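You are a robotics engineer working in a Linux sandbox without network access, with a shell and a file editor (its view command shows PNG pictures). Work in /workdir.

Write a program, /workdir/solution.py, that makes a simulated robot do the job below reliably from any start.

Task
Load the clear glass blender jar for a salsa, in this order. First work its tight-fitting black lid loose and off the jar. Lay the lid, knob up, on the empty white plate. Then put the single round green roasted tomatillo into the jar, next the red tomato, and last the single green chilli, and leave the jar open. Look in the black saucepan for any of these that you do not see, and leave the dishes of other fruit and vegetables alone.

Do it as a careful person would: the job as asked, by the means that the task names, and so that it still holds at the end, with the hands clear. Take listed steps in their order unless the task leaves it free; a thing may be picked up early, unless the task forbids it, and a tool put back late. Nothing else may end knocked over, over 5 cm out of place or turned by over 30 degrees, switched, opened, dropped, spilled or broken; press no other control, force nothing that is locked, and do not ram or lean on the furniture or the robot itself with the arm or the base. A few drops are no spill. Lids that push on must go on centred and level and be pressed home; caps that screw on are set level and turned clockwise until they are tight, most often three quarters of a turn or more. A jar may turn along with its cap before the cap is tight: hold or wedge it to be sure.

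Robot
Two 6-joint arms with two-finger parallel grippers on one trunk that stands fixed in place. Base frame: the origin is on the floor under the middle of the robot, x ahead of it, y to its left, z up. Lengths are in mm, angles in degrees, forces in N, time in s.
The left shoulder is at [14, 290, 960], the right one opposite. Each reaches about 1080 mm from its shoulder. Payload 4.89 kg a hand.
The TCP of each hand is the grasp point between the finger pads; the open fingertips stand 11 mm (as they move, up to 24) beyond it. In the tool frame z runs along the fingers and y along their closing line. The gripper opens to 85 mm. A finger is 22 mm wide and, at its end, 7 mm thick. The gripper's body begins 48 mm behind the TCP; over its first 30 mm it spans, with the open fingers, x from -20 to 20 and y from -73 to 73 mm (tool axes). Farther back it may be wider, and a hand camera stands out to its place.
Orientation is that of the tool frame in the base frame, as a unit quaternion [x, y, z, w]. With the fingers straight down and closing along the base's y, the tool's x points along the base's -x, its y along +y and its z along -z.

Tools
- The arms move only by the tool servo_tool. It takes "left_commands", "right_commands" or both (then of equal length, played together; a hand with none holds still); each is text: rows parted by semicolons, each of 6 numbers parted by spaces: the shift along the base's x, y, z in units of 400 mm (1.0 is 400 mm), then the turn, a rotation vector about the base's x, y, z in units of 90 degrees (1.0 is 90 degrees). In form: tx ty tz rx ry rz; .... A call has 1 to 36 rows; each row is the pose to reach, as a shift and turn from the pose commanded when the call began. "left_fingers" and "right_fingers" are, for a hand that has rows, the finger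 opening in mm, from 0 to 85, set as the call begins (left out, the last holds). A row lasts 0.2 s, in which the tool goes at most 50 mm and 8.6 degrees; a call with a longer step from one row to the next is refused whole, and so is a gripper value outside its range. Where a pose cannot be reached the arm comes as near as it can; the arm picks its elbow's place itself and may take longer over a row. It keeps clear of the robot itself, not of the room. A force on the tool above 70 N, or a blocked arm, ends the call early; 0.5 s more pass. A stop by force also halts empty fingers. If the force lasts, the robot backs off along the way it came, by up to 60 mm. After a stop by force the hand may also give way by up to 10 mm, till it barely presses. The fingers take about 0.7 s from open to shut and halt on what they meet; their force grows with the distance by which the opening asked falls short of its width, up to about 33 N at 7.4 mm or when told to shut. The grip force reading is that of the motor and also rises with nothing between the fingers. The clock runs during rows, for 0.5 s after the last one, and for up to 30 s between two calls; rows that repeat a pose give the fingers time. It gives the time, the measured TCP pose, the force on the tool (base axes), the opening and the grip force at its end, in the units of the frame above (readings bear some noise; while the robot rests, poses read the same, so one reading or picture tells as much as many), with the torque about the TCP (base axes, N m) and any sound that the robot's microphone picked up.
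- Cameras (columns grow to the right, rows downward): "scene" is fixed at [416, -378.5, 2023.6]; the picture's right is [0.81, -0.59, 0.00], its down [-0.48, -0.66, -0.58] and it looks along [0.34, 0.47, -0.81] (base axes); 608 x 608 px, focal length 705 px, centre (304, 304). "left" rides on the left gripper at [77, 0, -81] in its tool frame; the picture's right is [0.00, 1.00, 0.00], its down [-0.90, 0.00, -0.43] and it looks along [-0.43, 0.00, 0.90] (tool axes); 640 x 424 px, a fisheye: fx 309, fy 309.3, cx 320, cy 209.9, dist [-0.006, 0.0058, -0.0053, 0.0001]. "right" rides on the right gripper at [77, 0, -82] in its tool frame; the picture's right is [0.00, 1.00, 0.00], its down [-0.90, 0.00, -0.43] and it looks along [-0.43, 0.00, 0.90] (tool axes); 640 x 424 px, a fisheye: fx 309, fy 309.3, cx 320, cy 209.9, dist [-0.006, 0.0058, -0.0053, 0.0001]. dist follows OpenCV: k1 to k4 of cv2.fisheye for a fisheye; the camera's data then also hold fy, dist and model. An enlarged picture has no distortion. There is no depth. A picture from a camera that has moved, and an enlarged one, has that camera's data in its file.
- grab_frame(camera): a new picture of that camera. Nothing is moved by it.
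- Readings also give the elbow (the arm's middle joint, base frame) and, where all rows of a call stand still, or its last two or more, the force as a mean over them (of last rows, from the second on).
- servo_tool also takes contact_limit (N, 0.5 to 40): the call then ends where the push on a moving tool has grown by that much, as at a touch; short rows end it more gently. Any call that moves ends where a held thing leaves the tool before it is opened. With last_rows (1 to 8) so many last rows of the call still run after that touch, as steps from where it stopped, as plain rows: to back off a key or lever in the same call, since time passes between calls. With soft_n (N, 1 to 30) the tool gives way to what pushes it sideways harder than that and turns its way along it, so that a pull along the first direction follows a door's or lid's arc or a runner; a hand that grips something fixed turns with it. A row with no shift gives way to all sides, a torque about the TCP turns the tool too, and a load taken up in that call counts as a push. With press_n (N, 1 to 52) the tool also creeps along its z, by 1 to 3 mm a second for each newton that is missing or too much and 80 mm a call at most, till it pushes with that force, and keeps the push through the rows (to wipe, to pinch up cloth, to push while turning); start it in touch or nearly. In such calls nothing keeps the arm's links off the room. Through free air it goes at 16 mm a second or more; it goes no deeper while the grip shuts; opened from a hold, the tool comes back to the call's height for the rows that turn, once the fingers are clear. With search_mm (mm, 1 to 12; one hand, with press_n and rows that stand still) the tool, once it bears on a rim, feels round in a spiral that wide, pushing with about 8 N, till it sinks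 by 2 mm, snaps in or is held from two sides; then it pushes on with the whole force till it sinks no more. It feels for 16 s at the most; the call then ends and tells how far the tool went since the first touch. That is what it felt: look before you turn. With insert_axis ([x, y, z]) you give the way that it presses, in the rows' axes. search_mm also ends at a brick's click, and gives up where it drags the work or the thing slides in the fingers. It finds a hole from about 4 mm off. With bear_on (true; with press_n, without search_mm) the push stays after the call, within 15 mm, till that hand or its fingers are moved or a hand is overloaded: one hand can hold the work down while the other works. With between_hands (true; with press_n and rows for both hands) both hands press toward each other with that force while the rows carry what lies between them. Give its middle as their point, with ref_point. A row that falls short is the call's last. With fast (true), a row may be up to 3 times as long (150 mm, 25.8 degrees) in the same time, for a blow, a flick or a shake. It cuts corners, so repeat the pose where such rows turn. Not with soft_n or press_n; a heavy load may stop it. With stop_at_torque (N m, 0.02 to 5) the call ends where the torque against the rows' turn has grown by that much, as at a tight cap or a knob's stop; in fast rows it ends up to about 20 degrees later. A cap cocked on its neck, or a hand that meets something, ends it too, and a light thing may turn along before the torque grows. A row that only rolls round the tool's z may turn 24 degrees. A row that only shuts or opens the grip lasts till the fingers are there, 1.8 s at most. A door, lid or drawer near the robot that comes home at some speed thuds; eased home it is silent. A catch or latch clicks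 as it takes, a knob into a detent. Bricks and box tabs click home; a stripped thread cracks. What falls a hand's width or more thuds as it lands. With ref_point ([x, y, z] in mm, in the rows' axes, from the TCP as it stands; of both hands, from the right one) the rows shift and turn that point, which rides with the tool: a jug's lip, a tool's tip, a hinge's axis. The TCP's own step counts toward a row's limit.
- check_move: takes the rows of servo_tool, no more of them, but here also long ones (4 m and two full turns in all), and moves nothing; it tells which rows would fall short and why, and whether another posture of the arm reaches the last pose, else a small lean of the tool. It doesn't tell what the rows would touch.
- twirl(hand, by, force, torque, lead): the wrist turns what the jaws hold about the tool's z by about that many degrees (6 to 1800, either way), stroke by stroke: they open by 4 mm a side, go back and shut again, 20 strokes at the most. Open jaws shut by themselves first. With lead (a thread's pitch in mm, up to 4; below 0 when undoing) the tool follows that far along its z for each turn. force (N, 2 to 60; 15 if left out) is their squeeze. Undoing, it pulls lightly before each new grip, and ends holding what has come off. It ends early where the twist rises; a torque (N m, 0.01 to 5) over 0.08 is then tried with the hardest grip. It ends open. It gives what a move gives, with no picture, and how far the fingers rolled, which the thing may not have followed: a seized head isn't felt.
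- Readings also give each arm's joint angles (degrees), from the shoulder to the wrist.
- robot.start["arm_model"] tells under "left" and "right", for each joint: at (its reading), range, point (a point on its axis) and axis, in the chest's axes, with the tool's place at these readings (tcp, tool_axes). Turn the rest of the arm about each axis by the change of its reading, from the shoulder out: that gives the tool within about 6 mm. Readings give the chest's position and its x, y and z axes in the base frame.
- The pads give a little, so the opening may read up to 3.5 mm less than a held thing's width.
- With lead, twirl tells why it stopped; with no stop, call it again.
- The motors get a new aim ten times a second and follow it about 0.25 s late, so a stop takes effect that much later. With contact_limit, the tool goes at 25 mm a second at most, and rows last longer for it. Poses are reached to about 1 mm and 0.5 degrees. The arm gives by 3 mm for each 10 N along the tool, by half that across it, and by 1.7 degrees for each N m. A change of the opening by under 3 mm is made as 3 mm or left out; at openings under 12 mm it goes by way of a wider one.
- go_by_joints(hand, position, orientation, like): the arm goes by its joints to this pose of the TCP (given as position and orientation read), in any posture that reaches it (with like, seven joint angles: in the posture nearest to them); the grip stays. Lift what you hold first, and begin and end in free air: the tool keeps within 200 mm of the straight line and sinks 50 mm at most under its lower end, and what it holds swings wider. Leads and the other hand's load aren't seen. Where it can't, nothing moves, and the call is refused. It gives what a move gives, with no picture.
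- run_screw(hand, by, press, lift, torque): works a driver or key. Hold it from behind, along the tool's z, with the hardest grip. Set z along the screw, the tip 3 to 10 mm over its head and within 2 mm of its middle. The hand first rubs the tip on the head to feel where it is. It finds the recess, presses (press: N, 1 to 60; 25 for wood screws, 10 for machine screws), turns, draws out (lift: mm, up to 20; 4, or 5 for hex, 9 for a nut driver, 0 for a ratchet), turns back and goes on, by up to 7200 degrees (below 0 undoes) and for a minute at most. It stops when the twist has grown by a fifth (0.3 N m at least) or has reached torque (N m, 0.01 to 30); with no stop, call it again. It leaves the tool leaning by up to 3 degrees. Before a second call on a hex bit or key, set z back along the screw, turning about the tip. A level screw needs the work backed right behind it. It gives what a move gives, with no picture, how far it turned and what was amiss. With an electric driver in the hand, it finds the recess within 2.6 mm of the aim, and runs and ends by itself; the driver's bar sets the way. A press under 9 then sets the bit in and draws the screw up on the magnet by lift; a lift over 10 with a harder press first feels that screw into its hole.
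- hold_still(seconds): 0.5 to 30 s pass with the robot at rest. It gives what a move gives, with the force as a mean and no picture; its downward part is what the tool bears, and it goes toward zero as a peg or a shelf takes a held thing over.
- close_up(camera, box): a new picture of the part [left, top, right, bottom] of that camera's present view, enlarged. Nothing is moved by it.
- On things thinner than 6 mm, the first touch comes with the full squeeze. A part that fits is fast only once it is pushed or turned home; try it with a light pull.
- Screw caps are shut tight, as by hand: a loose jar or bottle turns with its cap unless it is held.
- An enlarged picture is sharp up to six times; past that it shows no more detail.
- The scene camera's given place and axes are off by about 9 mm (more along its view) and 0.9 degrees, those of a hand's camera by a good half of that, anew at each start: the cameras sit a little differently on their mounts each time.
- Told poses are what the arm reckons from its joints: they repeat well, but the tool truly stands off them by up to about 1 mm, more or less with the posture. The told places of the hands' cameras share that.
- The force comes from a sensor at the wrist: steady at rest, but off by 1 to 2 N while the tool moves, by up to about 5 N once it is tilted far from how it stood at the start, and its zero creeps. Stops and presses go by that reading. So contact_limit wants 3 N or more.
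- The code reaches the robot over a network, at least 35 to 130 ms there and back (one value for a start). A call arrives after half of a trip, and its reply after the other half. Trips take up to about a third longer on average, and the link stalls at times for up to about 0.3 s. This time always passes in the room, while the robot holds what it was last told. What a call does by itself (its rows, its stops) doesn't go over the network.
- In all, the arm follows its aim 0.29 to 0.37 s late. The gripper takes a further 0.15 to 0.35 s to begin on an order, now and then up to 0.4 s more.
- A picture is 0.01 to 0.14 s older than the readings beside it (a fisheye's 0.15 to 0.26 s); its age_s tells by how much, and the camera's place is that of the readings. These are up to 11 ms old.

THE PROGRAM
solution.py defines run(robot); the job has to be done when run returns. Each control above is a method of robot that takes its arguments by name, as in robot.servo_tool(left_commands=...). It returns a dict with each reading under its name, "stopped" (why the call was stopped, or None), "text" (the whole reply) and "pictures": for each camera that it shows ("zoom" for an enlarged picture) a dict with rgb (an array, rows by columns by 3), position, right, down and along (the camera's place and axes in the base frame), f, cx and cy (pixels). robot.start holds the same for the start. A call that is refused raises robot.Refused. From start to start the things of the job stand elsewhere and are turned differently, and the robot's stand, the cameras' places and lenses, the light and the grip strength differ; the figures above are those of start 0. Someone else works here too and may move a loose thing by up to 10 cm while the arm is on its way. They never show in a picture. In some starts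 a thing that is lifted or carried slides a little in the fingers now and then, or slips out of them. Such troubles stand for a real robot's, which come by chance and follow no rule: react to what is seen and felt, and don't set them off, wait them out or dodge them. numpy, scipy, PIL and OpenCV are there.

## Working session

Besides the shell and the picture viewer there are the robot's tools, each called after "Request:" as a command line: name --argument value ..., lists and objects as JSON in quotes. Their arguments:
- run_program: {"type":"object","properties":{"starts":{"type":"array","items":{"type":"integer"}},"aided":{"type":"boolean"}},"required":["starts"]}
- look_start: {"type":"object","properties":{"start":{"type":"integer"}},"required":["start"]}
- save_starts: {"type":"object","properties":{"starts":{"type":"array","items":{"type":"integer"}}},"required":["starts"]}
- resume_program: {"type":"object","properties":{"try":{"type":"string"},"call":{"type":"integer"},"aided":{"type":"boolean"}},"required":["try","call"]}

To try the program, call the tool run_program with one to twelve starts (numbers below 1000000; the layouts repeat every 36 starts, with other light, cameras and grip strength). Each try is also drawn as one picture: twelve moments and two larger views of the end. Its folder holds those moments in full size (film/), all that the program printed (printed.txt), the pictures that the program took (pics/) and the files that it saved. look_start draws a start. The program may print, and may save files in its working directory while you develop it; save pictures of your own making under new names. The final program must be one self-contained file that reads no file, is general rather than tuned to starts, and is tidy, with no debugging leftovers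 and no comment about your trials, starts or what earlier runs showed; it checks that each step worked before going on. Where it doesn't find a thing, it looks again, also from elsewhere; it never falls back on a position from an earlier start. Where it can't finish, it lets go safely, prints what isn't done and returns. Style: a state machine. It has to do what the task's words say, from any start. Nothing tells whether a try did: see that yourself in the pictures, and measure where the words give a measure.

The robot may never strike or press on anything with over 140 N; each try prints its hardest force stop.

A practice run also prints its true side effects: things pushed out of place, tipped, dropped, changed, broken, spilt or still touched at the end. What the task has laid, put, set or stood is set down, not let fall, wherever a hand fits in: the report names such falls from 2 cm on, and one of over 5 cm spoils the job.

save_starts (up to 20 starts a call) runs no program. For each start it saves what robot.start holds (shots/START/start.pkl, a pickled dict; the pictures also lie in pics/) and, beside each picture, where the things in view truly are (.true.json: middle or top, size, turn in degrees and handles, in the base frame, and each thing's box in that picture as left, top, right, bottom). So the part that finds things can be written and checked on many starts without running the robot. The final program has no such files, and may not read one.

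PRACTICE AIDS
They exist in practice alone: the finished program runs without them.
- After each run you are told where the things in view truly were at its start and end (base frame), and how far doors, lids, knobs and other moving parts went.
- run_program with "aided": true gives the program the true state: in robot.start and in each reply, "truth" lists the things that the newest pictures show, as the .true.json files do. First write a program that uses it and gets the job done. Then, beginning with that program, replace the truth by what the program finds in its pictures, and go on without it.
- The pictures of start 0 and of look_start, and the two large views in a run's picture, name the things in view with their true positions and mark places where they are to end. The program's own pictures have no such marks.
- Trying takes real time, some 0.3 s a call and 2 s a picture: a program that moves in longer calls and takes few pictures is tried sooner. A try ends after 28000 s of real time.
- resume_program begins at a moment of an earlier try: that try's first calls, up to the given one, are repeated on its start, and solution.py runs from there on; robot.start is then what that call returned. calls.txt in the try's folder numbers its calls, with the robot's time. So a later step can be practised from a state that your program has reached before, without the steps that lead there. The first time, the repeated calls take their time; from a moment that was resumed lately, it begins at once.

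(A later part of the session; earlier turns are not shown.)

View /workdir/view/a.png

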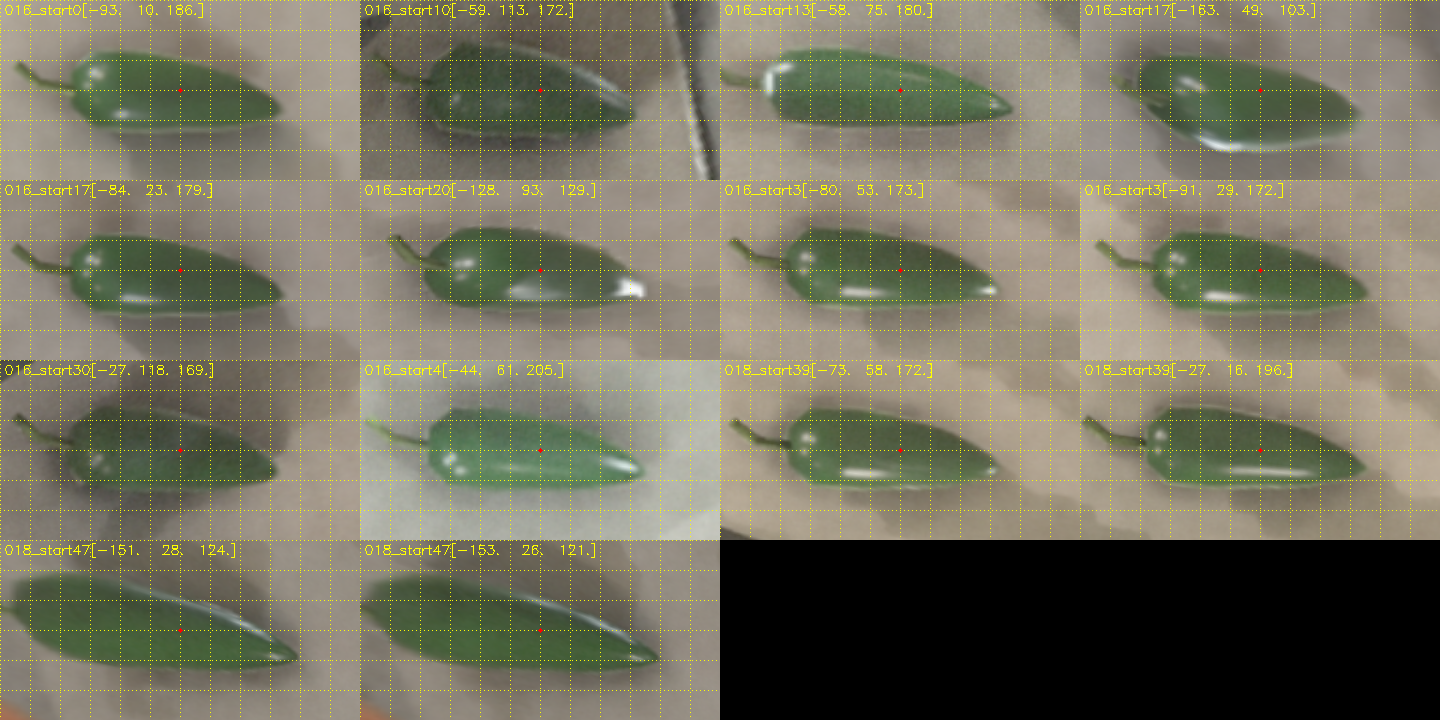

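View /workdir/view/b.png

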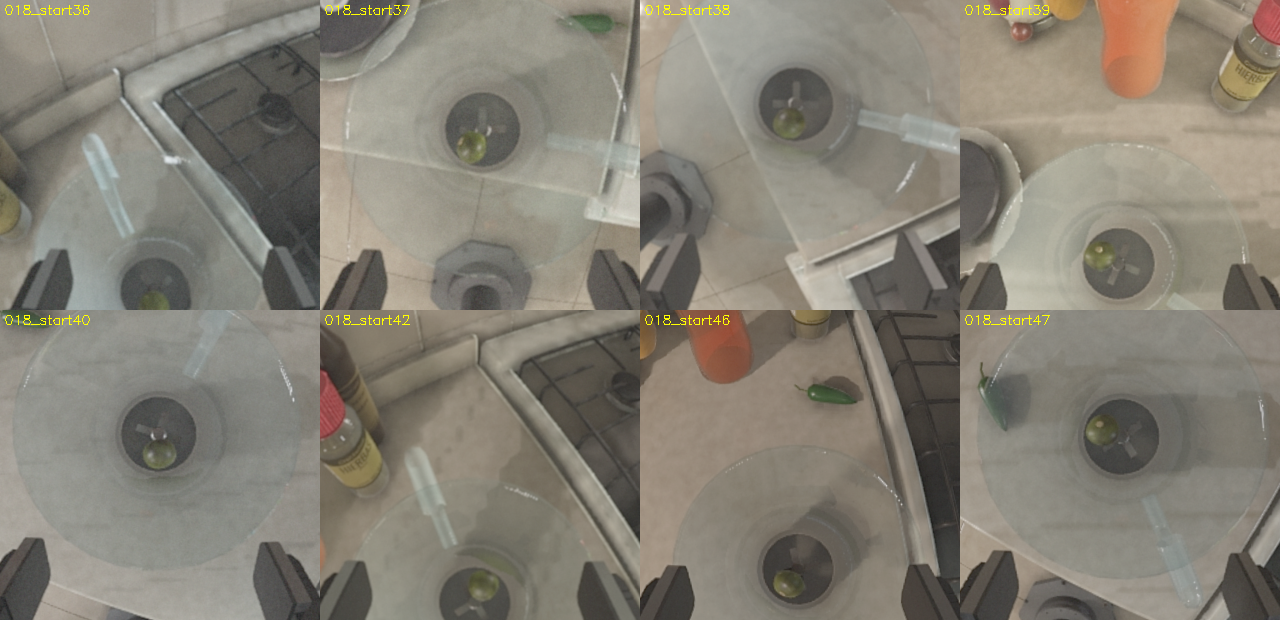

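```bash
cd /workdir && wc -l src/* dev/*.py && cat build.sh && cat src/a_head.py src/b_arm.py src/c_world.py
```

```text
   136 src/a_head.py
    92 src/b_arm.py
   154 src/c_world.py
   287 src/d_plan.py
   384 src/e_see.py
    93 src/f_drive.py
   700 src/g_job.py
    26 dev/bott.py
    13 dev/data.py
    18 dev/dbg.py
    15 dev/e1.py
    30 dev/e10.py
    20 dev/e2.py
    29 dev/e3.py
    22 dev/e4.py
    21 dev/e5.py
    54 dev/e6.py
    31 dev/e7.py
    20 dev/e8.py
    23 dev/e9.py
     9 dev/ed.py
    26 dev/feas.py
     7 dev/feas2.py
     7 dev/feas3.py
    11 dev/feas4.py
    19 dev/geo.py
     9 dev/hook_collect.py
    82 dev/hook_log.py
    37 dev/hook_truth.py
    10 dev/lay.py
    72 dev/lib0.py
    56 dev/mock.py
     9 dev/mont.py
    13 dev/see.py
    10 dev/tab.py
    12 dev/tile.py
    20 dev/util.py
    37 dev/v1.py
    14 dev/v10.py
    15 dev/v11.py
    18 dev/v2.py
    13 dev/v3.py
    31 dev/v4.py
     8 dev/v5.py
    29 dev/v6.py
    13 dev/v7.py
    13 dev/v8.py
    17 dev/v9.py
    58 dev/vis.py
  2843 total
#!/bin/bash
# build.sh [hooks...] : solution.py = src + dev hooks
cd /workdir; cat src/[a-g]_*.py > solution.py
for h in "$@"; do cat dev/hook_$h.py >> solution.py; done
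python -c "import ast;ast.parse(open('solution.py').read())" && wc -l solution.py
"""Load the blender jar for a salsa.

The lid is pulled off by its knob while the other hand holds the jar's handle, and is laid on the plate.
Then the tomatillo, the tomato and the chilli go into the jar, in that order.

Lengths are in mm, angles in degrees and forces in N, all in the robot's base frame.
"""
import heapq
from collections import Counter
from dataclasses import dataclass, field, replace
from enum import Enum

import cv2
import numpy as np
from scipy.spatial.transform import Rotation

# ---------------------------------------------------------------- the kitchen and its things

COUNTER_X, COUNTER_Z = 480.0, 900.0  # nothing of the kitchen is nearer than COUNTER_X
GRATE_Z = 946.0
CUPBOARD_X, CUPBOARD_Z = 900.0, 1500.0
CLUTTER_Z = 1200.0  # bottles and the like are taken to be this tall

COLLAR_R, COLLAR_Z = 49.0, 930.0
RIM_R, RIM_Z = 73.0, 1135.0
CONTENTS_Z = 985.0  # the loaded jar is filled to about here
JAR_WALL, WALL_LEAN = 6.0, 5.5
HANDLE_R, HANDLE_Z, HANDLE_HALF = 106.5, 1051.0, 9.0
HANDLE_CORNERS = ((76.0, 1117.0), (110.8, 1112.0), (102.0, 988.0), (62.0, 978.0))  # radius and height
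LID_R, LID_Z = 76.0, 1149.0
KNOB_R, KNOB_Z = 20.5, 1168.0
LID_HEIGHT = 41.0  # from the lid's underside to the middle of its knob
PLATE_R, PLATE_Z, PLATE_WELL_Z = 106.0, 922.0, 904.0
PAN_R, PAN_Z, PAN_FLOOR_R, PAN_FLOOR_Z = 107.0, 1035.0, 97.0, 947.0


@dataclass(frozen=True)
class Kind:
    """What an ingredient is like."""
    name: str
    length: float
    width: float
    height: float
    reds: tuple     # the range of log(red / green) on it
    yellows: tuple  # the range of log(green / blue)
    tone: tuple     # the weights of log red, green and blue in which it exceeds what it lies on

    @property
    def is_long(self):
        return self.length > 1.2 * self.width


TOMATILLO = Kind("tomatillo", 37.0, 36.0, 34.0, (-0.16, 0.05), (0.2, 0.6), (-3.0, 9.0, -6.0))
TOMATO = Kind("tomato", 68.0, 47.0, 50.0, (0.5, 1.5), (-0.02, 0.35), (3.5, -3.5, 0.0))
CHILLI = Kind("chilli", 66.0, 26.0, 24.0, (-0.7, -0.13), (0.1, 0.7), (-6.0, 8.0, -2.0))
RECIPE = (TOMATILLO, TOMATO, CHILLI)

# ---------------------------------------------------------------- geometry

UP = np.array([0.0, 0.0, 1.0])


def norm(v):
    return np.linalg.norm(v, axis=-1)


def dot(a, b):
    return (a * b).sum(-1)


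def unit(v):
    return v / np.maximum(norm(v), 1e-9)[..., None]


def wrap(angle):
    return (angle + 180.0) % 360.0 - 180.0


def heading(yaw):
    """The level unit vector(s) at this angle from the base's x."""
    yaw = np.radians(yaw)
    return np.stack([np.cos(yaw), np.sin(yaw), np.zeros_like(yaw)], -1)


def bearing(v):
    return np.degrees(np.arctan2(v[..., 1], v[..., 0]))


def at_height(point, z):
    return np.array([point[0], point[1], z], float)


def yawed(angle):
    """Rotation matrices about the vertical."""
    x = heading(np.asarray(angle, float))
    return np.stack([x, np.cross(UP, x), np.broadcast_to(UP, x.shape)], -1)


def grid(*axes):
    """Every combination of the given values, as one flat array for each."""
    return [a.ravel() for a in np.meshgrid(*(np.asarray(a, float) for a in axes), indexing="ij")]


def tool_frames(yaw, pitch, roll):
    """Tool frames whose fingers head to yaw and dip by pitch; at roll 0 the camera is on the lower side."""
    yaw, pitch, roll = np.broadcast_arrays(*(np.asarray(a, float) for a in (yaw, pitch, roll)))
    pitch, roll = np.radians(pitch)[..., None], np.radians(roll)[..., None]
    z = heading(yaw) * np.cos(pitch) - UP * np.sin(pitch)
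    side = heading(yaw + 90.0)
    x = np.cross(side, z) * np.cos(roll) + side * np.sin(roll)
    return np.stack([x, np.cross(z, x), z], -1)


def turn_between(a, b):
    """The angle between two (stacks of) frames."""
    return np.degrees(np.arccos(np.clip(((a * b).sum((-1, -2)) - 1.0) / 2.0, -1.0, 1.0)))


def segment_distance(points, a, b):
    a, b = np.asarray(a, float), np.asarray(b, float)
    share = np.clip(dot(points - a, b - a) / max(dot(b - a, b - a), 1e-9), 0.0, 1.0)
    return norm(points - a - share[..., None] * (b - a))


def post_distance(points, middle, radius, top):
    """Signed distance to an upright cylinder."""
    out = norm(points[..., :2] - middle[:2]) - radius
    over = points[..., 2] - top
    return np.hypot(np.maximum(out, 0.0), np.maximum(over, 0.0)) + np.minimum(np.maximum(out, over), 0.0)


def profile(points, middle):
    """Radius and height of points about an upright axis."""
    return np.stack([norm(points[..., :2] - middle[:2]), points[..., 2]], -1)


# ---------------------------------------------------------------- the arms

HANDS = ("left", "right")
SIDE = {"left": 1.0, "right": -1.0}
OTHER = {"left": "right", "right": "left"}
UPPER_ARM, FOREARM, WRIST_SIDE, WRIST_RISE, WRIST_TO_TCP = 425.0, 392.0, 134.0, 100.0, 242.0
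JOINT_LOW = np.array([-160.0, -88.0, 17.0, -58.0, 14.0, -172.0])
JOINT_HIGH = np.array([160.0, 105.0, 155.0, 265.0, 166.0, 172.0])
OPEN = 85.0
CAMERA_PLACE = np.array([77.0, 0.0, -81.4])
CAMERA_AXES = np.array([[0.0, 1.0, 0.0], [-0.9032, 0.0, -0.4292], [-0.4292, 0.0, 0.9032]])  # right, down, along


def arm_base(hand):
    return np.array([60.0, 420.0 * SIDE[hand], 960.0])


def joints_for(hand, position, frame):
    """The six joint angles that give these tool poses; NaN where the arm is too short."""
    side, x, z = SIDE[hand], frame[..., 0], frame[..., 2]
    wrist = position - WRIST_TO_TCP * z - arm_base(hand)
    with np.errstate(invalid="ignore"):
        swing = bearing(wrist) + side * np.degrees(np.arcsin(WRIST_SIDE / norm(wrist[..., :2])))
        out, across = heading(swing), heading(swing + 90.0)
        rise = unit(np.cross(z, across))
        far, high = dot(wrist - WRIST_RISE * rise, out), (wrist - WRIST_RISE * rise)[..., 2]
        bend = np.arccos((far ** 2 + high ** 2 - UPPER_ARM ** 2 - FOREARM ** 2) / (2 * UPPER_ARM * FOREARM))
    lean = np.arctan2(far, high) - np.arctan2(FOREARM * np.sin(bend), UPPER_ARM + FOREARM * np.cos(bend))
    nod = lean + bend + np.arctan2(rise[..., 2], dot(rise, out))
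    tilt = np.arccos(np.clip(-side * dot(z, across), -1.0, 1.0))
    roll = side * np.arctan2(dot(np.cross(rise, x), z), -dot(rise, x))
    return np.degrees(np.stack([-side * np.radians(swing), lean, bend, nod, tilt, roll], -1))


def within_range(joints):
    return ((joints >= JOINT_LOW) & (joints <= JOINT_HIGH)).all(-1)


def arm_shape(hand, joints):
    """Tool position, tool frame and the arm's links (start, end, radius, sphere count) at these joint angles."""
    side, base = SIDE[hand], arm_base(hand)
    out, across = heading(-side * joints[..., 0]), heading(90.0 - side * joints[..., 0])
    lean, bend, nod, tilt, roll = (np.radians(joints[..., i:i + 1]) for i in range(1, 6))
    elbow = base + UPPER_ARM * (np.sin(lean) * out + np.cos(lean) * UP)
    joint = elbow + FOREARM * (np.sin(lean + bend) * out + np.cos(lean + bend) * UP)
    rise = np.cos(nod - lean - bend) * out + np.sin(nod - lean - bend) * UP
    inward = -side * across
    wrist = joint + WRIST_SIDE * inward + WRIST_RISE * rise
    z = np.cos(tilt) * inward + np.sin(tilt) * np.cross(across, rise)
    x = -np.cos(roll) * rise + side * np.sin(roll) * np.cross(z, rise)
    links = ((base + WRIST_SIDE * inward, elbow + WRIST_SIDE * inward, 62.0, 5),
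             (elbow, joint, 44.0, 9),
             (joint - 15.0 * inward, joint + WRIST_SIDE * inward, 43.0, 5),
             (wrist - 112.0 * rise, wrist + 12.0 * rise, 43.0, 4),
             (wrist - 22.0 * z, wrist + 112.0 * z, 42.0, 5))
    return wrist + WRIST_TO_TCP * z, np.stack([x, np.cross(z, x), z], -1), links


def fingertip(opening):
    """How far the fingertips stand beyond the TCP."""
    return np.sqrt(57.5 ** 2 - (opening / 2 - 5.5) ** 2) - 33.0


def pad_corners(opening):
    return np.stack(grid([-11, 11], [-opening / 2 - 7, opening / 2 + 7], [fingertip(opening)]), -1)


def hand_spheres(opening):
    """Spheres (x, y, z, radius) in the tool frame that cover the gripper and its camera."""
    half, tip = opening / 2, fingertip(opening)
    knuckle = np.array([half + 23.0, tip - 51.0])
    crank = np.array([61.0 + 0.05 * opening, -93.0 + 0.2 * (OPEN - opening)])
    pivot = np.array([13.0, -80.0])
    finger = [(7.5, half + 3.5, tip - back, 3.8) for back in (3.5, 14.0, 25.0)]
    finger += [(5.0, half + 9.0, tip - 35.0, 9.0), (6.0, *knuckle, 8.5), (6.0, *crank, 9.0),
               (6.0, *(knuckle + crank) / 2, 8.5), (12.0, half + 5.0, tip - 47.0, 8.5),
               (12.0, *(pivot + (half + 5.0, tip - 47.0)) / 2, 8.5)]
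    spheres = [(sx * x, sy * y, z, r) for x, y, z, r in finger for sx in (-1, 1) for sy in (-1, 1)]
    spheres += [(0, y, -85, 26) for y in (-20, 20)] + [(0, 0, -112, 39), (54, 0, -116, 15)]
    spheres += [(x, y, z, 12) for x, z in ((78, -95), (90, -99), (86, -110)) for y in (-7, 7)]
    return np.array(spheres, float)


def body_spheres(hand, joints, opening, load=None):
    """Middles and radii of the spheres that cover an arm, its hand and the load (spheres in the tool frame)."""
    position, frame, links = arm_shape(hand, joints)
    tool = hand_spheres(opening) if load is None else np.vstack([hand_spheres(opening), load])
    middles = [a[..., None, :] + np.linspace(0, 1, n)[:, None] * (b - a)[..., None, :] for a, b, _, n in links]
    middles.append(position[..., None, :] + tool[:, :3] @ np.swapaxes(frame, -1, -2))
    return np.concatenate(middles, -2), np.concatenate([np.full(n, r) for _, _, r, n in links] + [tool[:, 3]])


# ---------------------------------------------------------------- what is known about the room

@dataclass
class Item:
    """An ingredient where it lies."""
    kind: Kind
    middle: np.ndarray
    yaw: float = 0.0

    def core(self):
        half = heading(self.yaw) * (self.kind.length - self.kind.width) / 2
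        return self.middle - half, self.middle + half

    def distance(self, points):
        return segment_distance(points, *self.core()) - self.kind.width / 2

    def spheres(self):
        return np.c_[np.linspace(*self.core(), 3), np.full(3, self.kind.width / 2)]


def lid_spheres(knob):
    rings = [knob + radius * heading(np.arange(0.0, 360.0, step)) - 29.0 * UP for radius, step in ((66, 18), (35, 60))]
    return np.c_[np.vstack(rings), np.full(26, 12.0)]


def jar_spheres(jar):
    return jar + np.linspace(20.0, 250.0, 8)[:, None] * UP, np.linspace(55.0, 80.0, 8)


@dataclass
class World:
    jar: np.ndarray = None      # a point of the jar's axis
    handle: float = None        # the bearing of its handle
    knob: np.ndarray = None     # the middle of the lid's knob, None while the lid is held
    plate: np.ndarray = None
    pan: np.ndarray = None
    corner: np.ndarray = None   # where the counter's front meets the stove, which lies at smaller y
    items: dict = field(default_factory=dict)
    clutter: list = field(default_factory=list)  # upright cylinders: (middle, radius, top)

    @property
    def lid_is_on(self):
        return self.knob is not None and self.knob[2] > RIM_Z

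    @property
    def lid_is_laid(self):
        return (self.knob is not None and self.plate is not None and not self.lid_is_on
                and norm(self.knob[:2] - self.plate[:2]) < PLATE_R - LID_R)

    def without(self, kind):
        return replace(self, items={k: item for k, item in self.items.items() if k != kind})

    def gap(self, points, *but):
        """The distance from points to the nearest thing, leaving out those named."""
        return np.min([distance() for name, distance in self.distances(points).items() if name not in but], 0)

    def ground(self, points):
        """The height of what things at these places lie on."""
        height = np.where(points[..., 1] < self.corner[1] - 20.0, GRATE_Z, COUNTER_Z)
        for middle, radius, floor in ((self.pan, PAN_R, PAN_FLOOR_Z), (self.plate, PLATE_R - 10.0, PLATE_WELL_Z)):
            if middle is not None:
                height = np.where(norm(points[..., :2] - middle[:2]) < radius, floor, height)
        return height

    def distances(self, points):
        """Functions, by the obstacle's name, that give the distance from these points to it."""
        x, y, z = points[..., 0], points[..., 1], points[..., 2]
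        parts = {"counter": lambda: np.maximum(z - COUNTER_Z, COUNTER_X - x),
                 "cupboard": lambda: np.maximum(CUPBOARD_X - x, CUPBOARD_Z - z)}
        if self.corner is not None:
            parts["stove"] = lambda: np.maximum(np.maximum(z - GRATE_Z, y - self.corner[1]), COUNTER_X - x)
        if self.jar is not None:
            parts["jar"] = lambda: self.jar_distance(points)
            parts["handle"] = lambda: self.handle_distance(points)
        if self.knob is not None:
            parts["lid"] = lambda: np.maximum(post_distance(points, self.knob, LID_R, self.knob[2] - KNOB_Z + LID_Z),
                                              self.knob[2] - LID_HEIGHT - z)
            parts["knob"] = lambda: np.maximum(post_distance(points, self.knob, KNOB_R, self.knob[2] + 5.0),
                                               self.knob[2] - LID_HEIGHT - z)
        if self.plate is not None:
            parts["plate"] = lambda: post_distance(points, self.plate, PLATE_R, PLATE_Z)
        if self.pan is not None:
            parts["pan"] = lambda: segment_distance(profile(points, self.pan), (PAN_FLOOR_R, PAN_FLOOR_Z),
                                                    (PAN_R - 2.0, PAN_Z - 2.0)) - 2.5
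        if self.clutter:
            parts["clutter"] = lambda: np.min([post_distance(points, *post) for post in self.clutter], 0)
        for kind, item in self.items.items():
            parts[kind.name] = lambda item=item: item.distance(points)
        return parts

    def jar_distance(self, points):
        half = JAR_WALL / 2
        return segment_distance(profile(points, self.jar), (COLLAR_R + 1.0 - half, COUNTER_Z),
                                (RIM_R - half, RIM_Z - half)) - half

    def handle_distance(self, points):
        """While the handle's bearing is unknown, it counts as standing all round the jar."""
        flat, aside = profile(points, self.jar), 0.0
        if self.handle is not None:
            offset = points - self.jar
            flat = np.stack([offset @ heading(self.handle), points[..., 2]], -1)
            aside = offset @ heading(self.handle + 90.0)
        gaps = [segment_distance(flat, a, b) for a, b in zip(HANDLE_CORNERS, HANDLE_CORNERS[1:])]
        return np.hypot(np.min(gaps, 0), aside) - HANDLE_HALF


ARM_GAP = 12.0      # extra room between the two arms
TOUCH = np.inf      # the allowance for an obstacle that may be touched
PAD_EASE = 12.0     # the pads may come this much nearer to the worktop than to things whose places are measured


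@dataclass
class Space:
    """The room that one arm has, with its fingers at one opening and, perhaps, a load."""
    world: World
    hand: str
    opening: float
    other: tuple = None         # the other arm's spheres
    load: np.ndarray = None
    allow: dict = field(default_factory=dict)  # by an obstacle's name, how much nearer it may be approached

    def allowing(self, **allow):
        return replace(self, allow={**self.allow, **allow})

    def clearance(self, joints):
        """The least gap to any obstacle, for each row of joint angles; very low where they are out of range."""
        result = np.full(len(joints), -1e3)
        usable = np.flatnonzero(within_range(joints))
        for first in range(0, len(usable), 400):
            rows = usable[first:first + 400]
            middles, radii = body_spheres(self.hand, joints[rows], self.opening, self.load)
            ease = PAD_EASE * (radii < 4.0)
            gaps = [distance() + self.allow.get(name, 0.0) + (ease if name in ("counter", "stove") else 0.0)
                    for name, distance in self.world.distances(middles).items() if self.allow.get(name) != TOUCH]
            if self.other is not None:
                others, sizes = self.other
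                squares = dot(middles, middles)[..., None] - 2.0 * middles @ others.T + dot(others, others)
                gaps.append((np.sqrt(np.maximum(squares, 0.0)) - sizes).min(-1) - ARM_GAP)
            result[rows] = (np.min(gaps, 0) - radii).min(-1)
        return result

    def along(self, positions, frames, shifts):
        """For each pose, the least clearance while the tool is moved by each of the shifts in turn."""
        least, before = np.full(len(positions), np.inf), None
        for shift in shifts:
            joints = joints_for(self.hand, positions + shift, frames)
            if before is not None:
                least[~(np.abs(joints - before).max(-1) < 60.0)] = -1e3
            alive = least > -5.0
            least[alive] = np.minimum(least[alive], self.clearance(joints[alive]))
            before = joints
        return least
```

```bash
cd /workdir && cat src/d_plan.py
```

```text
# ---------------------------------------------------------------- choosing poses and ways

ROUND = np.arange(0.0, 360.0, 5.0)
RELEASE_GAP = 14.0


@dataclass
class Reach:
    """A tool pose, and the way (a shift) from it to the pose from which it is approached."""
    hand: str
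    position: np.ndarray
    frame: np.ndarray
    way_out: np.ndarray
    score: float

    @property
    def before(self):
        return self.position + self.way_out


def reach_ease(joints):
    """Up to 0 for postures that are well within the arm's ranges, lower near their ends."""
    slack = np.minimum(joints - JOINT_LOW, JOINT_HIGH - joints)
    return np.nan_to_num((np.minimum(slack - (10, 10, 14, 10, 12, 10), 0.0) * (1, 1, 0.6, 1, 0.5, 0.4)).sum(-1),
                         nan=-1e3)


def best_reach(space, positions, frames, ways_out, merit, least, plenty, now=None):
    """Of many poses, the one with the best sum of merit, clearance (from least to plenty) and ease, or None."""
    joints = joints_for(space.hand, positions, frames)
    merit = merit + reach_ease(joints)
    if now is not None:
        merit = merit - 0.025 * np.nan_to_num(np.abs(joints - now)).max(-1)
    order = np.flatnonzero(within_range(joints))
    order = order[np.argsort(-merit[order])]
    ways_out = np.broadcast_to(ways_out, positions.shape)
    best = None
    for first in range(0, len(order), 250):
        rows = order[first:first + 250]
        if best is not None and merit[rows[0]] + plenty <= best.score:
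            break
        room = space.along(positions[rows], frames[rows], [ways_out[rows] * s for s in (0, 0.2, 0.45, 0.7, 1)])
        score = np.where(room >= least, merit[rows] + np.minimum(room, plenty), -np.inf)
        top = np.argmax(score)
        if np.isfinite(score[top]) and (best is None or score[top] > best.score):
            row = rows[top]
            best = Reach(space.hand, positions[row], frames[row], ways_out[row], score[top])
    return best


def frames_toward(hand, point, pitches, rolls, spread=80, step=10):
    """Tool frames that head roughly from the arm toward a point, with their pitch."""
    ahead = bearing(point - arm_base(hand))
    yaw, pitch, roll = grid(ahead + np.arange(-spread, spread + 1, step), pitches, rolls)
    return tool_frames(yaw, pitch, roll), pitch


def pinch_positions(middle, frames, width, floor, gap):
    """TCP positions that put a thing's middle between the pads, raised till the fingertips clear its floor."""
    positions = middle - frames[..., 2] * (fingertip(width) - 14.0)
    lowest = positions[:, 2] + (frames[:, 2, :] @ pad_corners(width).T).min(-1)
    return positions + np.maximum(floor + gap - lowest, 0.0)[:, None] * UP


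def spread_for(kind):
    """The opening with which an ingredient is approached."""
    return max(kind.width + 23.0, 56.0)


def plan_pick(space, item, now=None):
    """The best way to pinch an ingredient across its waist."""
    kind = item.kind
    space = replace(space, opening=spread_for(kind)).allowing(**{kind.name: 6.0})
    frames, pitch = frames_toward(space.hand, item.middle, np.arange(25, 101, 5), np.arange(-180, 180, 5), 90, 7.5)
    closing = frames[..., 1]
    slope = np.degrees(np.arcsin(np.abs(closing[:, 2])))
    askew = np.degrees(np.arcsin(np.abs(unit(closing * (1, 1, 0)) @ heading(item.yaw)))) * kind.is_long
    keep = (slope < 0.55 * kind.height) & (askew < 42.0)
    frames, pitch, slope, askew = frames[keep], pitch[keep], slope[keep], askew[keep]
    positions = pinch_positions(item.middle, frames, kind.width, item.middle[2] - kind.height / 2, 3.0)
    merit = -0.04 * slope ** 2 - 0.015 * askew ** 2 - 0.08 * np.abs(pitch - 85.0)
    options = []
    for way_out, bonus in ((-90.0 * frames[..., 2], 0.0), (75.0 * UP, -3.0)):
        hidden = is_hidden(space.world, positions + way_out + frames @ CAMERA_PLACE, item.middle)
        options.append(best_reach(space, positions, frames, way_out, merit + bonus - 8.0 * hidden, 3.0, 14.0, now))
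    return max((o for o in options if o), key=lambda o: o.score, default=None)


def is_hidden(world, cameras, point):
    """Whether the pan's wall stands between each camera and the point."""
    if world.pan is None:
        return np.zeros(len(cameras), bool)
    sight = point + np.linspace(0.12, 0.8, 18)[:, None, None] * (cameras - point)
    return world.distances(sight)["pan"]().min(0) < 14.0


def plan_drop(space, kind, held, now=None):
    """The best pose, as deep as the hand fits, from which an ingredient (at `held` in the tool frame) is let go."""
    jar = space.world.jar
    frames, _ = frames_toward(space.hand, jar, np.arange(15, 91, 7.5), np.arange(-180, 180, 15), 60, 15)
    frames = frames[np.abs(frames[:, 2, 1]) < 0.3]
    room = RIM_R - JAR_WALL - kind.length / 2 - 8.0
    index, height, short = grid(np.arange(len(frames)), RIM_Z + np.array([-70, -55, -40, -25, -10, 5, 20, 35]),
                                np.array([0.0, 0.5, 1.0]) * min(room, 30.0))
    frames = frames[index.astype(int)]
    toward_arm = unit((arm_base(space.hand) - jar) * (1, 1, 0))
    middles = at_height(jar, 0.0) + height[:, None] * UP + short[:, None] * toward_arm
    ways_out = np.maximum(RIM_Z + kind.height / 2 + 35.0 - height, 25.0)[:, None] * UP
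    merit = -0.09 * (height - RIM_Z) - 0.15 * short
    space = replace(space, opening=kind.width + RELEASE_GAP)
    return best_reach(space, middles - frames @ held, frames, ways_out, merit, 7.0, 14.0, now)


def plan_look(space, aim, cameras, merit, now=None):
    """The best pose that has the hand's camera at one of these places and the aim in the clear part of its picture."""
    frames, _ = frames_toward(space.hand, aim, np.arange(10, 101, 6), [0, 180], 90, 15)
    index, place = (a.astype(int) for a in grid(np.arange(len(frames)), np.arange(len(cameras))))
    frames, cameras = frames[index], cameras[place]
    right, down, along = CAMERA_AXES @ np.einsum("ni,nij->jn", unit(aim - cameras), frames)
    keep = (along > 0.0) & (np.abs(right) < 0.17) & (-0.4 < down) & (down < 0.33)
    positions = cameras - frames @ CAMERA_PLACE
    return best_reach(space, positions[keep], frames[keep], np.zeros(3), merit[place][keep], 16.0, 30.0, now)


def plan_peek(space, now=None):
    """A pose from which the camera looks down through the jar's mouth."""
    jar = space.world.jar
    height, short = grid([110, 140, 170, 200], [0, 20, 40, 60])
    cameras = (at_height(jar, RIM_Z) + height[:, None] * UP
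               + short[:, None] * unit((arm_base(space.hand) - jar) * (1, 1, 0)))
    return plan_look(space, at_height(jar, COLLAR_Z), cameras, -0.15 * short - 0.03 * height, now)


def plan_search(space, aim, now=None):
    """A pose from which the camera looks at a spot on the worktop as steeply as it can, past the jar."""
    height, angle, aside = grid([300, 400], ROUND[::6], [0, 120, 240, 360])
    cameras = aim + height[:, None] * UP + aside[:, None] * heading(angle)
    sight = aim + np.linspace(0.1, 0.9, 12)[:, None, None] * (cameras - aim)
    clear = post_distance(sight, space.world.jar, RIM_R, KNOB_Z).min(0) > 0.0
    return plan_look(space, aim, cameras[clear], -0.05 * aside[clear], now)


def plan_put(space, spots, merit, held, frame, now=None):
    """The best pose that brings the point `held` of the tool to one of the spots, tilted as in the given frame."""
    spot, turn = grid(np.arange(len(spots)), ROUND[::2])
    spot, frames = spot.astype(int), yawed(turn) @ frame
    return best_reach(space, spots[spot] - frames @ held, frames, 60.0 * UP, merit[spot], 2.0, 14.0, now)


@dataclass
class Grips:
    """A few ways to grip something that stands round an upright axis, each at all the bearings in ROUND."""
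    positions: np.ndarray
    frames: np.ndarray
    ways_out: np.ndarray
    merit: np.ndarray

    @classmethod
    def about(cls, axis, positions, frames, ways_out, merit):
        turns = yawed(ROUND)
        return cls(axis + np.einsum("aij,kj->kai", turns, positions - axis), turns @ frames[:, None],
                   np.einsum("aij,kj->kai", turns, ways_out), merit[:, None] + 0.0 * ROUND)

    def rate(self, space, shifts=(0.0,)):
        """Clearance and ease of each grip and of its way in, the least over the given shifts."""
        positions, frames, ways = (a.reshape(-1, *a.shape[2:]) for a in (self.positions, self.frames, self.ways_out))
        room = np.min([space.along(positions + shift, frames, [ways * s for s in (0, 0.3, 0.65, 1)])
                       for shift in shifts], 0)
        ease = np.min([reach_ease(joints_for(space.hand, positions + shift + ways * s, frames))
                       for shift in shifts for s in (0, 1)], 0)
        return room.reshape(self.merit.shape), ease.reshape(self.merit.shape)

    def scores(self, room, ease):
        return np.where(room >= 5.0, self.merit + np.minimum(room, 14.0) + ease, -np.inf)

    def best(self, hand, scores, now=None):
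        if now is not None:
            scores = scores - 0.025 * np.nan_to_num(np.abs(joints_for(hand, self.positions, self.frames) - now)).max(-1)
        top = np.unravel_index(np.argmax(scores), scores.shape)
        if not np.isfinite(scores[top]):
            return None
        return Reach(hand, self.positions[top], self.frames[top], self.ways_out[top], scores[top])


def knob_grips(knob):
    pitch, roll = grid([30, 40, 50, 60, 70, 80, 90], [0, 180])
    frames = tool_frames(0.0, pitch, roll)
    positions = pinch_positions(knob, frames, 2 * KNOB_R, knob[2] - KNOB_Z + LID_Z, 5.0)
    return Grips.about(knob, positions, frames, -85.0 * frames[..., 2], -0.2 * (90.0 - pitch))


def handle_grips(jar):
    """Grips on the handle's upright bar; the second index is the handle's bearing."""
    askew, pitch, roll = grid([-12, 0, 12], [8, 18, 30, 42], [0, 180])
    frames = tool_frames(180.0 + askew, pitch, roll)
    bar = at_height(jar + HANDLE_R * heading(0.0), HANDLE_Z)
    merit = -0.3 * np.abs(askew) - 0.1 * np.abs(pitch - 18.0)
    return Grips.about(jar, bar - 6.0 * frames[..., 2], frames, -90.0 * frames[..., 2], merit)


def rim_grips(jar):
    """Grips with one finger inside the jar's wall and one outside it, as deep as the fingers' links allow."""
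    yaw, pitch, roll = grid([-90, 90], [35, 43, 52, 62, 75, 90], [0, 180])
    frames = Rotation.from_euler("y", WALL_LEAN, degrees=True).as_matrix() @ tool_frames(yaw, pitch, roll)
    sin, cos = np.sin(np.radians(pitch))[:, None], np.cos(np.radians(pitch))[:, None]
    wall = at_height(jar + (RIM_R - 3.0) * heading(0.0), RIM_Z)
    positions = (wall + np.maximum(10.0 + 12.0 * cos - 23.0 * sin, -2.0) * UP
                 - np.maximum(24.0 * cos - 11.0 * sin - 3.0, 0.0) * heading(yaw))
    return Grips.about(jar, positions, frames, 24.0 * sin * UP - 32.0 * frames[..., 2], -0.3 * (90.0 - pitch))


def plan_stroke(space, grips, wanted, now=None):
    """A grip from which the jar can be turned as far as may be toward the wanted angle: (reach, angle) or None."""
    sense, step = int(np.sign(wanted)), ROUND[1]
    at_start = grips.scores(*grips.rate(space))
    on_the_way = grips.scores(*grips.rate(space.allowing(handle=TOUCH)))
    joints = joints_for(space.hand, grips.positions, grips.frames)
    on_the_way[~(np.abs(joints - np.roll(joints, sense, 1)).max(-1) < 25.0)] = -np.inf
    best, worst = None, at_start
    for count in range(1, int(np.ceil(abs(wanted) / step)) + 1):
        worst = np.minimum(worst, np.roll(on_the_way, -sense * count, 1))
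        angle = min(count * step, abs(wanted))
        reach = grips.best(space.hand, worst + 0.35 * angle + 6.0 * (angle == abs(wanted)), now)
        if reach is not None and (best is None or reach.score > best[0].score):
            best = reach, sense * angle
    return best


def find_way(start, goal, rules, least_x=None):
    """Joint angles to pass from start to goal, or None.

    Each rule is (space, margin, slope): the way keeps the margin clear in that space, except near an end that has
    less, from where the clearance must grow by the slope.
    """
    hand, ends = rules[0][0].hand, np.array([start, goal])
    end_places = arm_shape(hand, ends)[0]
    ends = np.clip(ends, JOINT_LOW, JOINT_HIGH)
    end_rooms = [space.clearance(ends) for space, _, _ in rules]

    def is_free(joints):
        positions = arm_shape(hand, joints)[0]
        free = np.ones(len(joints), bool) if least_x is None else positions[:, 0] >= least_x
        for (space, margin, slope), room in zip(rules, end_rooms):
            eased = room - 1.5 + slope * norm(positions[free, None] - end_places)
            free[free] = space.clearance(joints[free]) >= np.minimum(margin, eased.min(-1))
        return free

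    def edge_is_free(a, b):
        count = int(np.abs(b - a) @ (1, 1, 0.7, 0.4, 0.35, 0.15) / 1.3) + 3
        joints = a + np.linspace(0, 1, count)[:, None] * (b - a)
        return is_free(joints[2::5]).all() and is_free(joints).all()

    if edge_is_free(*ends):
        return [start, goal]
    rise, back, aside = grid([0, 60, 130, 220, 320], [0, 80, 180, 300], [-100, 0, 100])
    nodes = []
    for share in (0.0, 0.5, 1.0):
        place, frame, _ = arm_shape(hand, ends[0] + share * (ends[1] - ends[0]))
        ahead = bearing(place - arm_base(hand))
        shifts = rise[:, None] * UP - back[:, None] * heading(ahead) + aside[:, None] * heading(ahead + 90.0)
        nodes.append(joints_for(hand, place + shifts, frame))
    nodes = np.vstack(nodes)
    nodes = nodes[within_range(nodes)]
    nodes = np.vstack([ends, nodes[is_free(nodes)]])
    positions = arm_shape(hand, nodes)[0]
    cost = norm(positions[:, None] - positions) + 1.5 * np.abs(nodes[:, None] - nodes).max(-1) + 40.0
    queue, came_from, tested = [(cost[0, 1], 0.0, 0, 0)], {}, 0
    while queue and tested < 1500:
        _, so_far, node, parent = heapq.heappop(queue)
        if node in came_from:
            continue
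        tested += 1
        if node != parent and not edge_is_free(nodes[parent], nodes[node]):
            continue
        came_from[node] = parent
        if node == 1:
            way = [1]
            while way[-1] != 0:
                way.append(came_from[way[-1]])
            return [start] + [nodes[i] for i in way[-2:0:-1]] + [goal]
        for other in range(len(nodes)):
            if other not in came_from:
                length = so_far + cost[node, other]
                heapq.heappush(queue, (length + 1.4 * cost[other, 1] * (other != 1), length, other, node))
    return None
```

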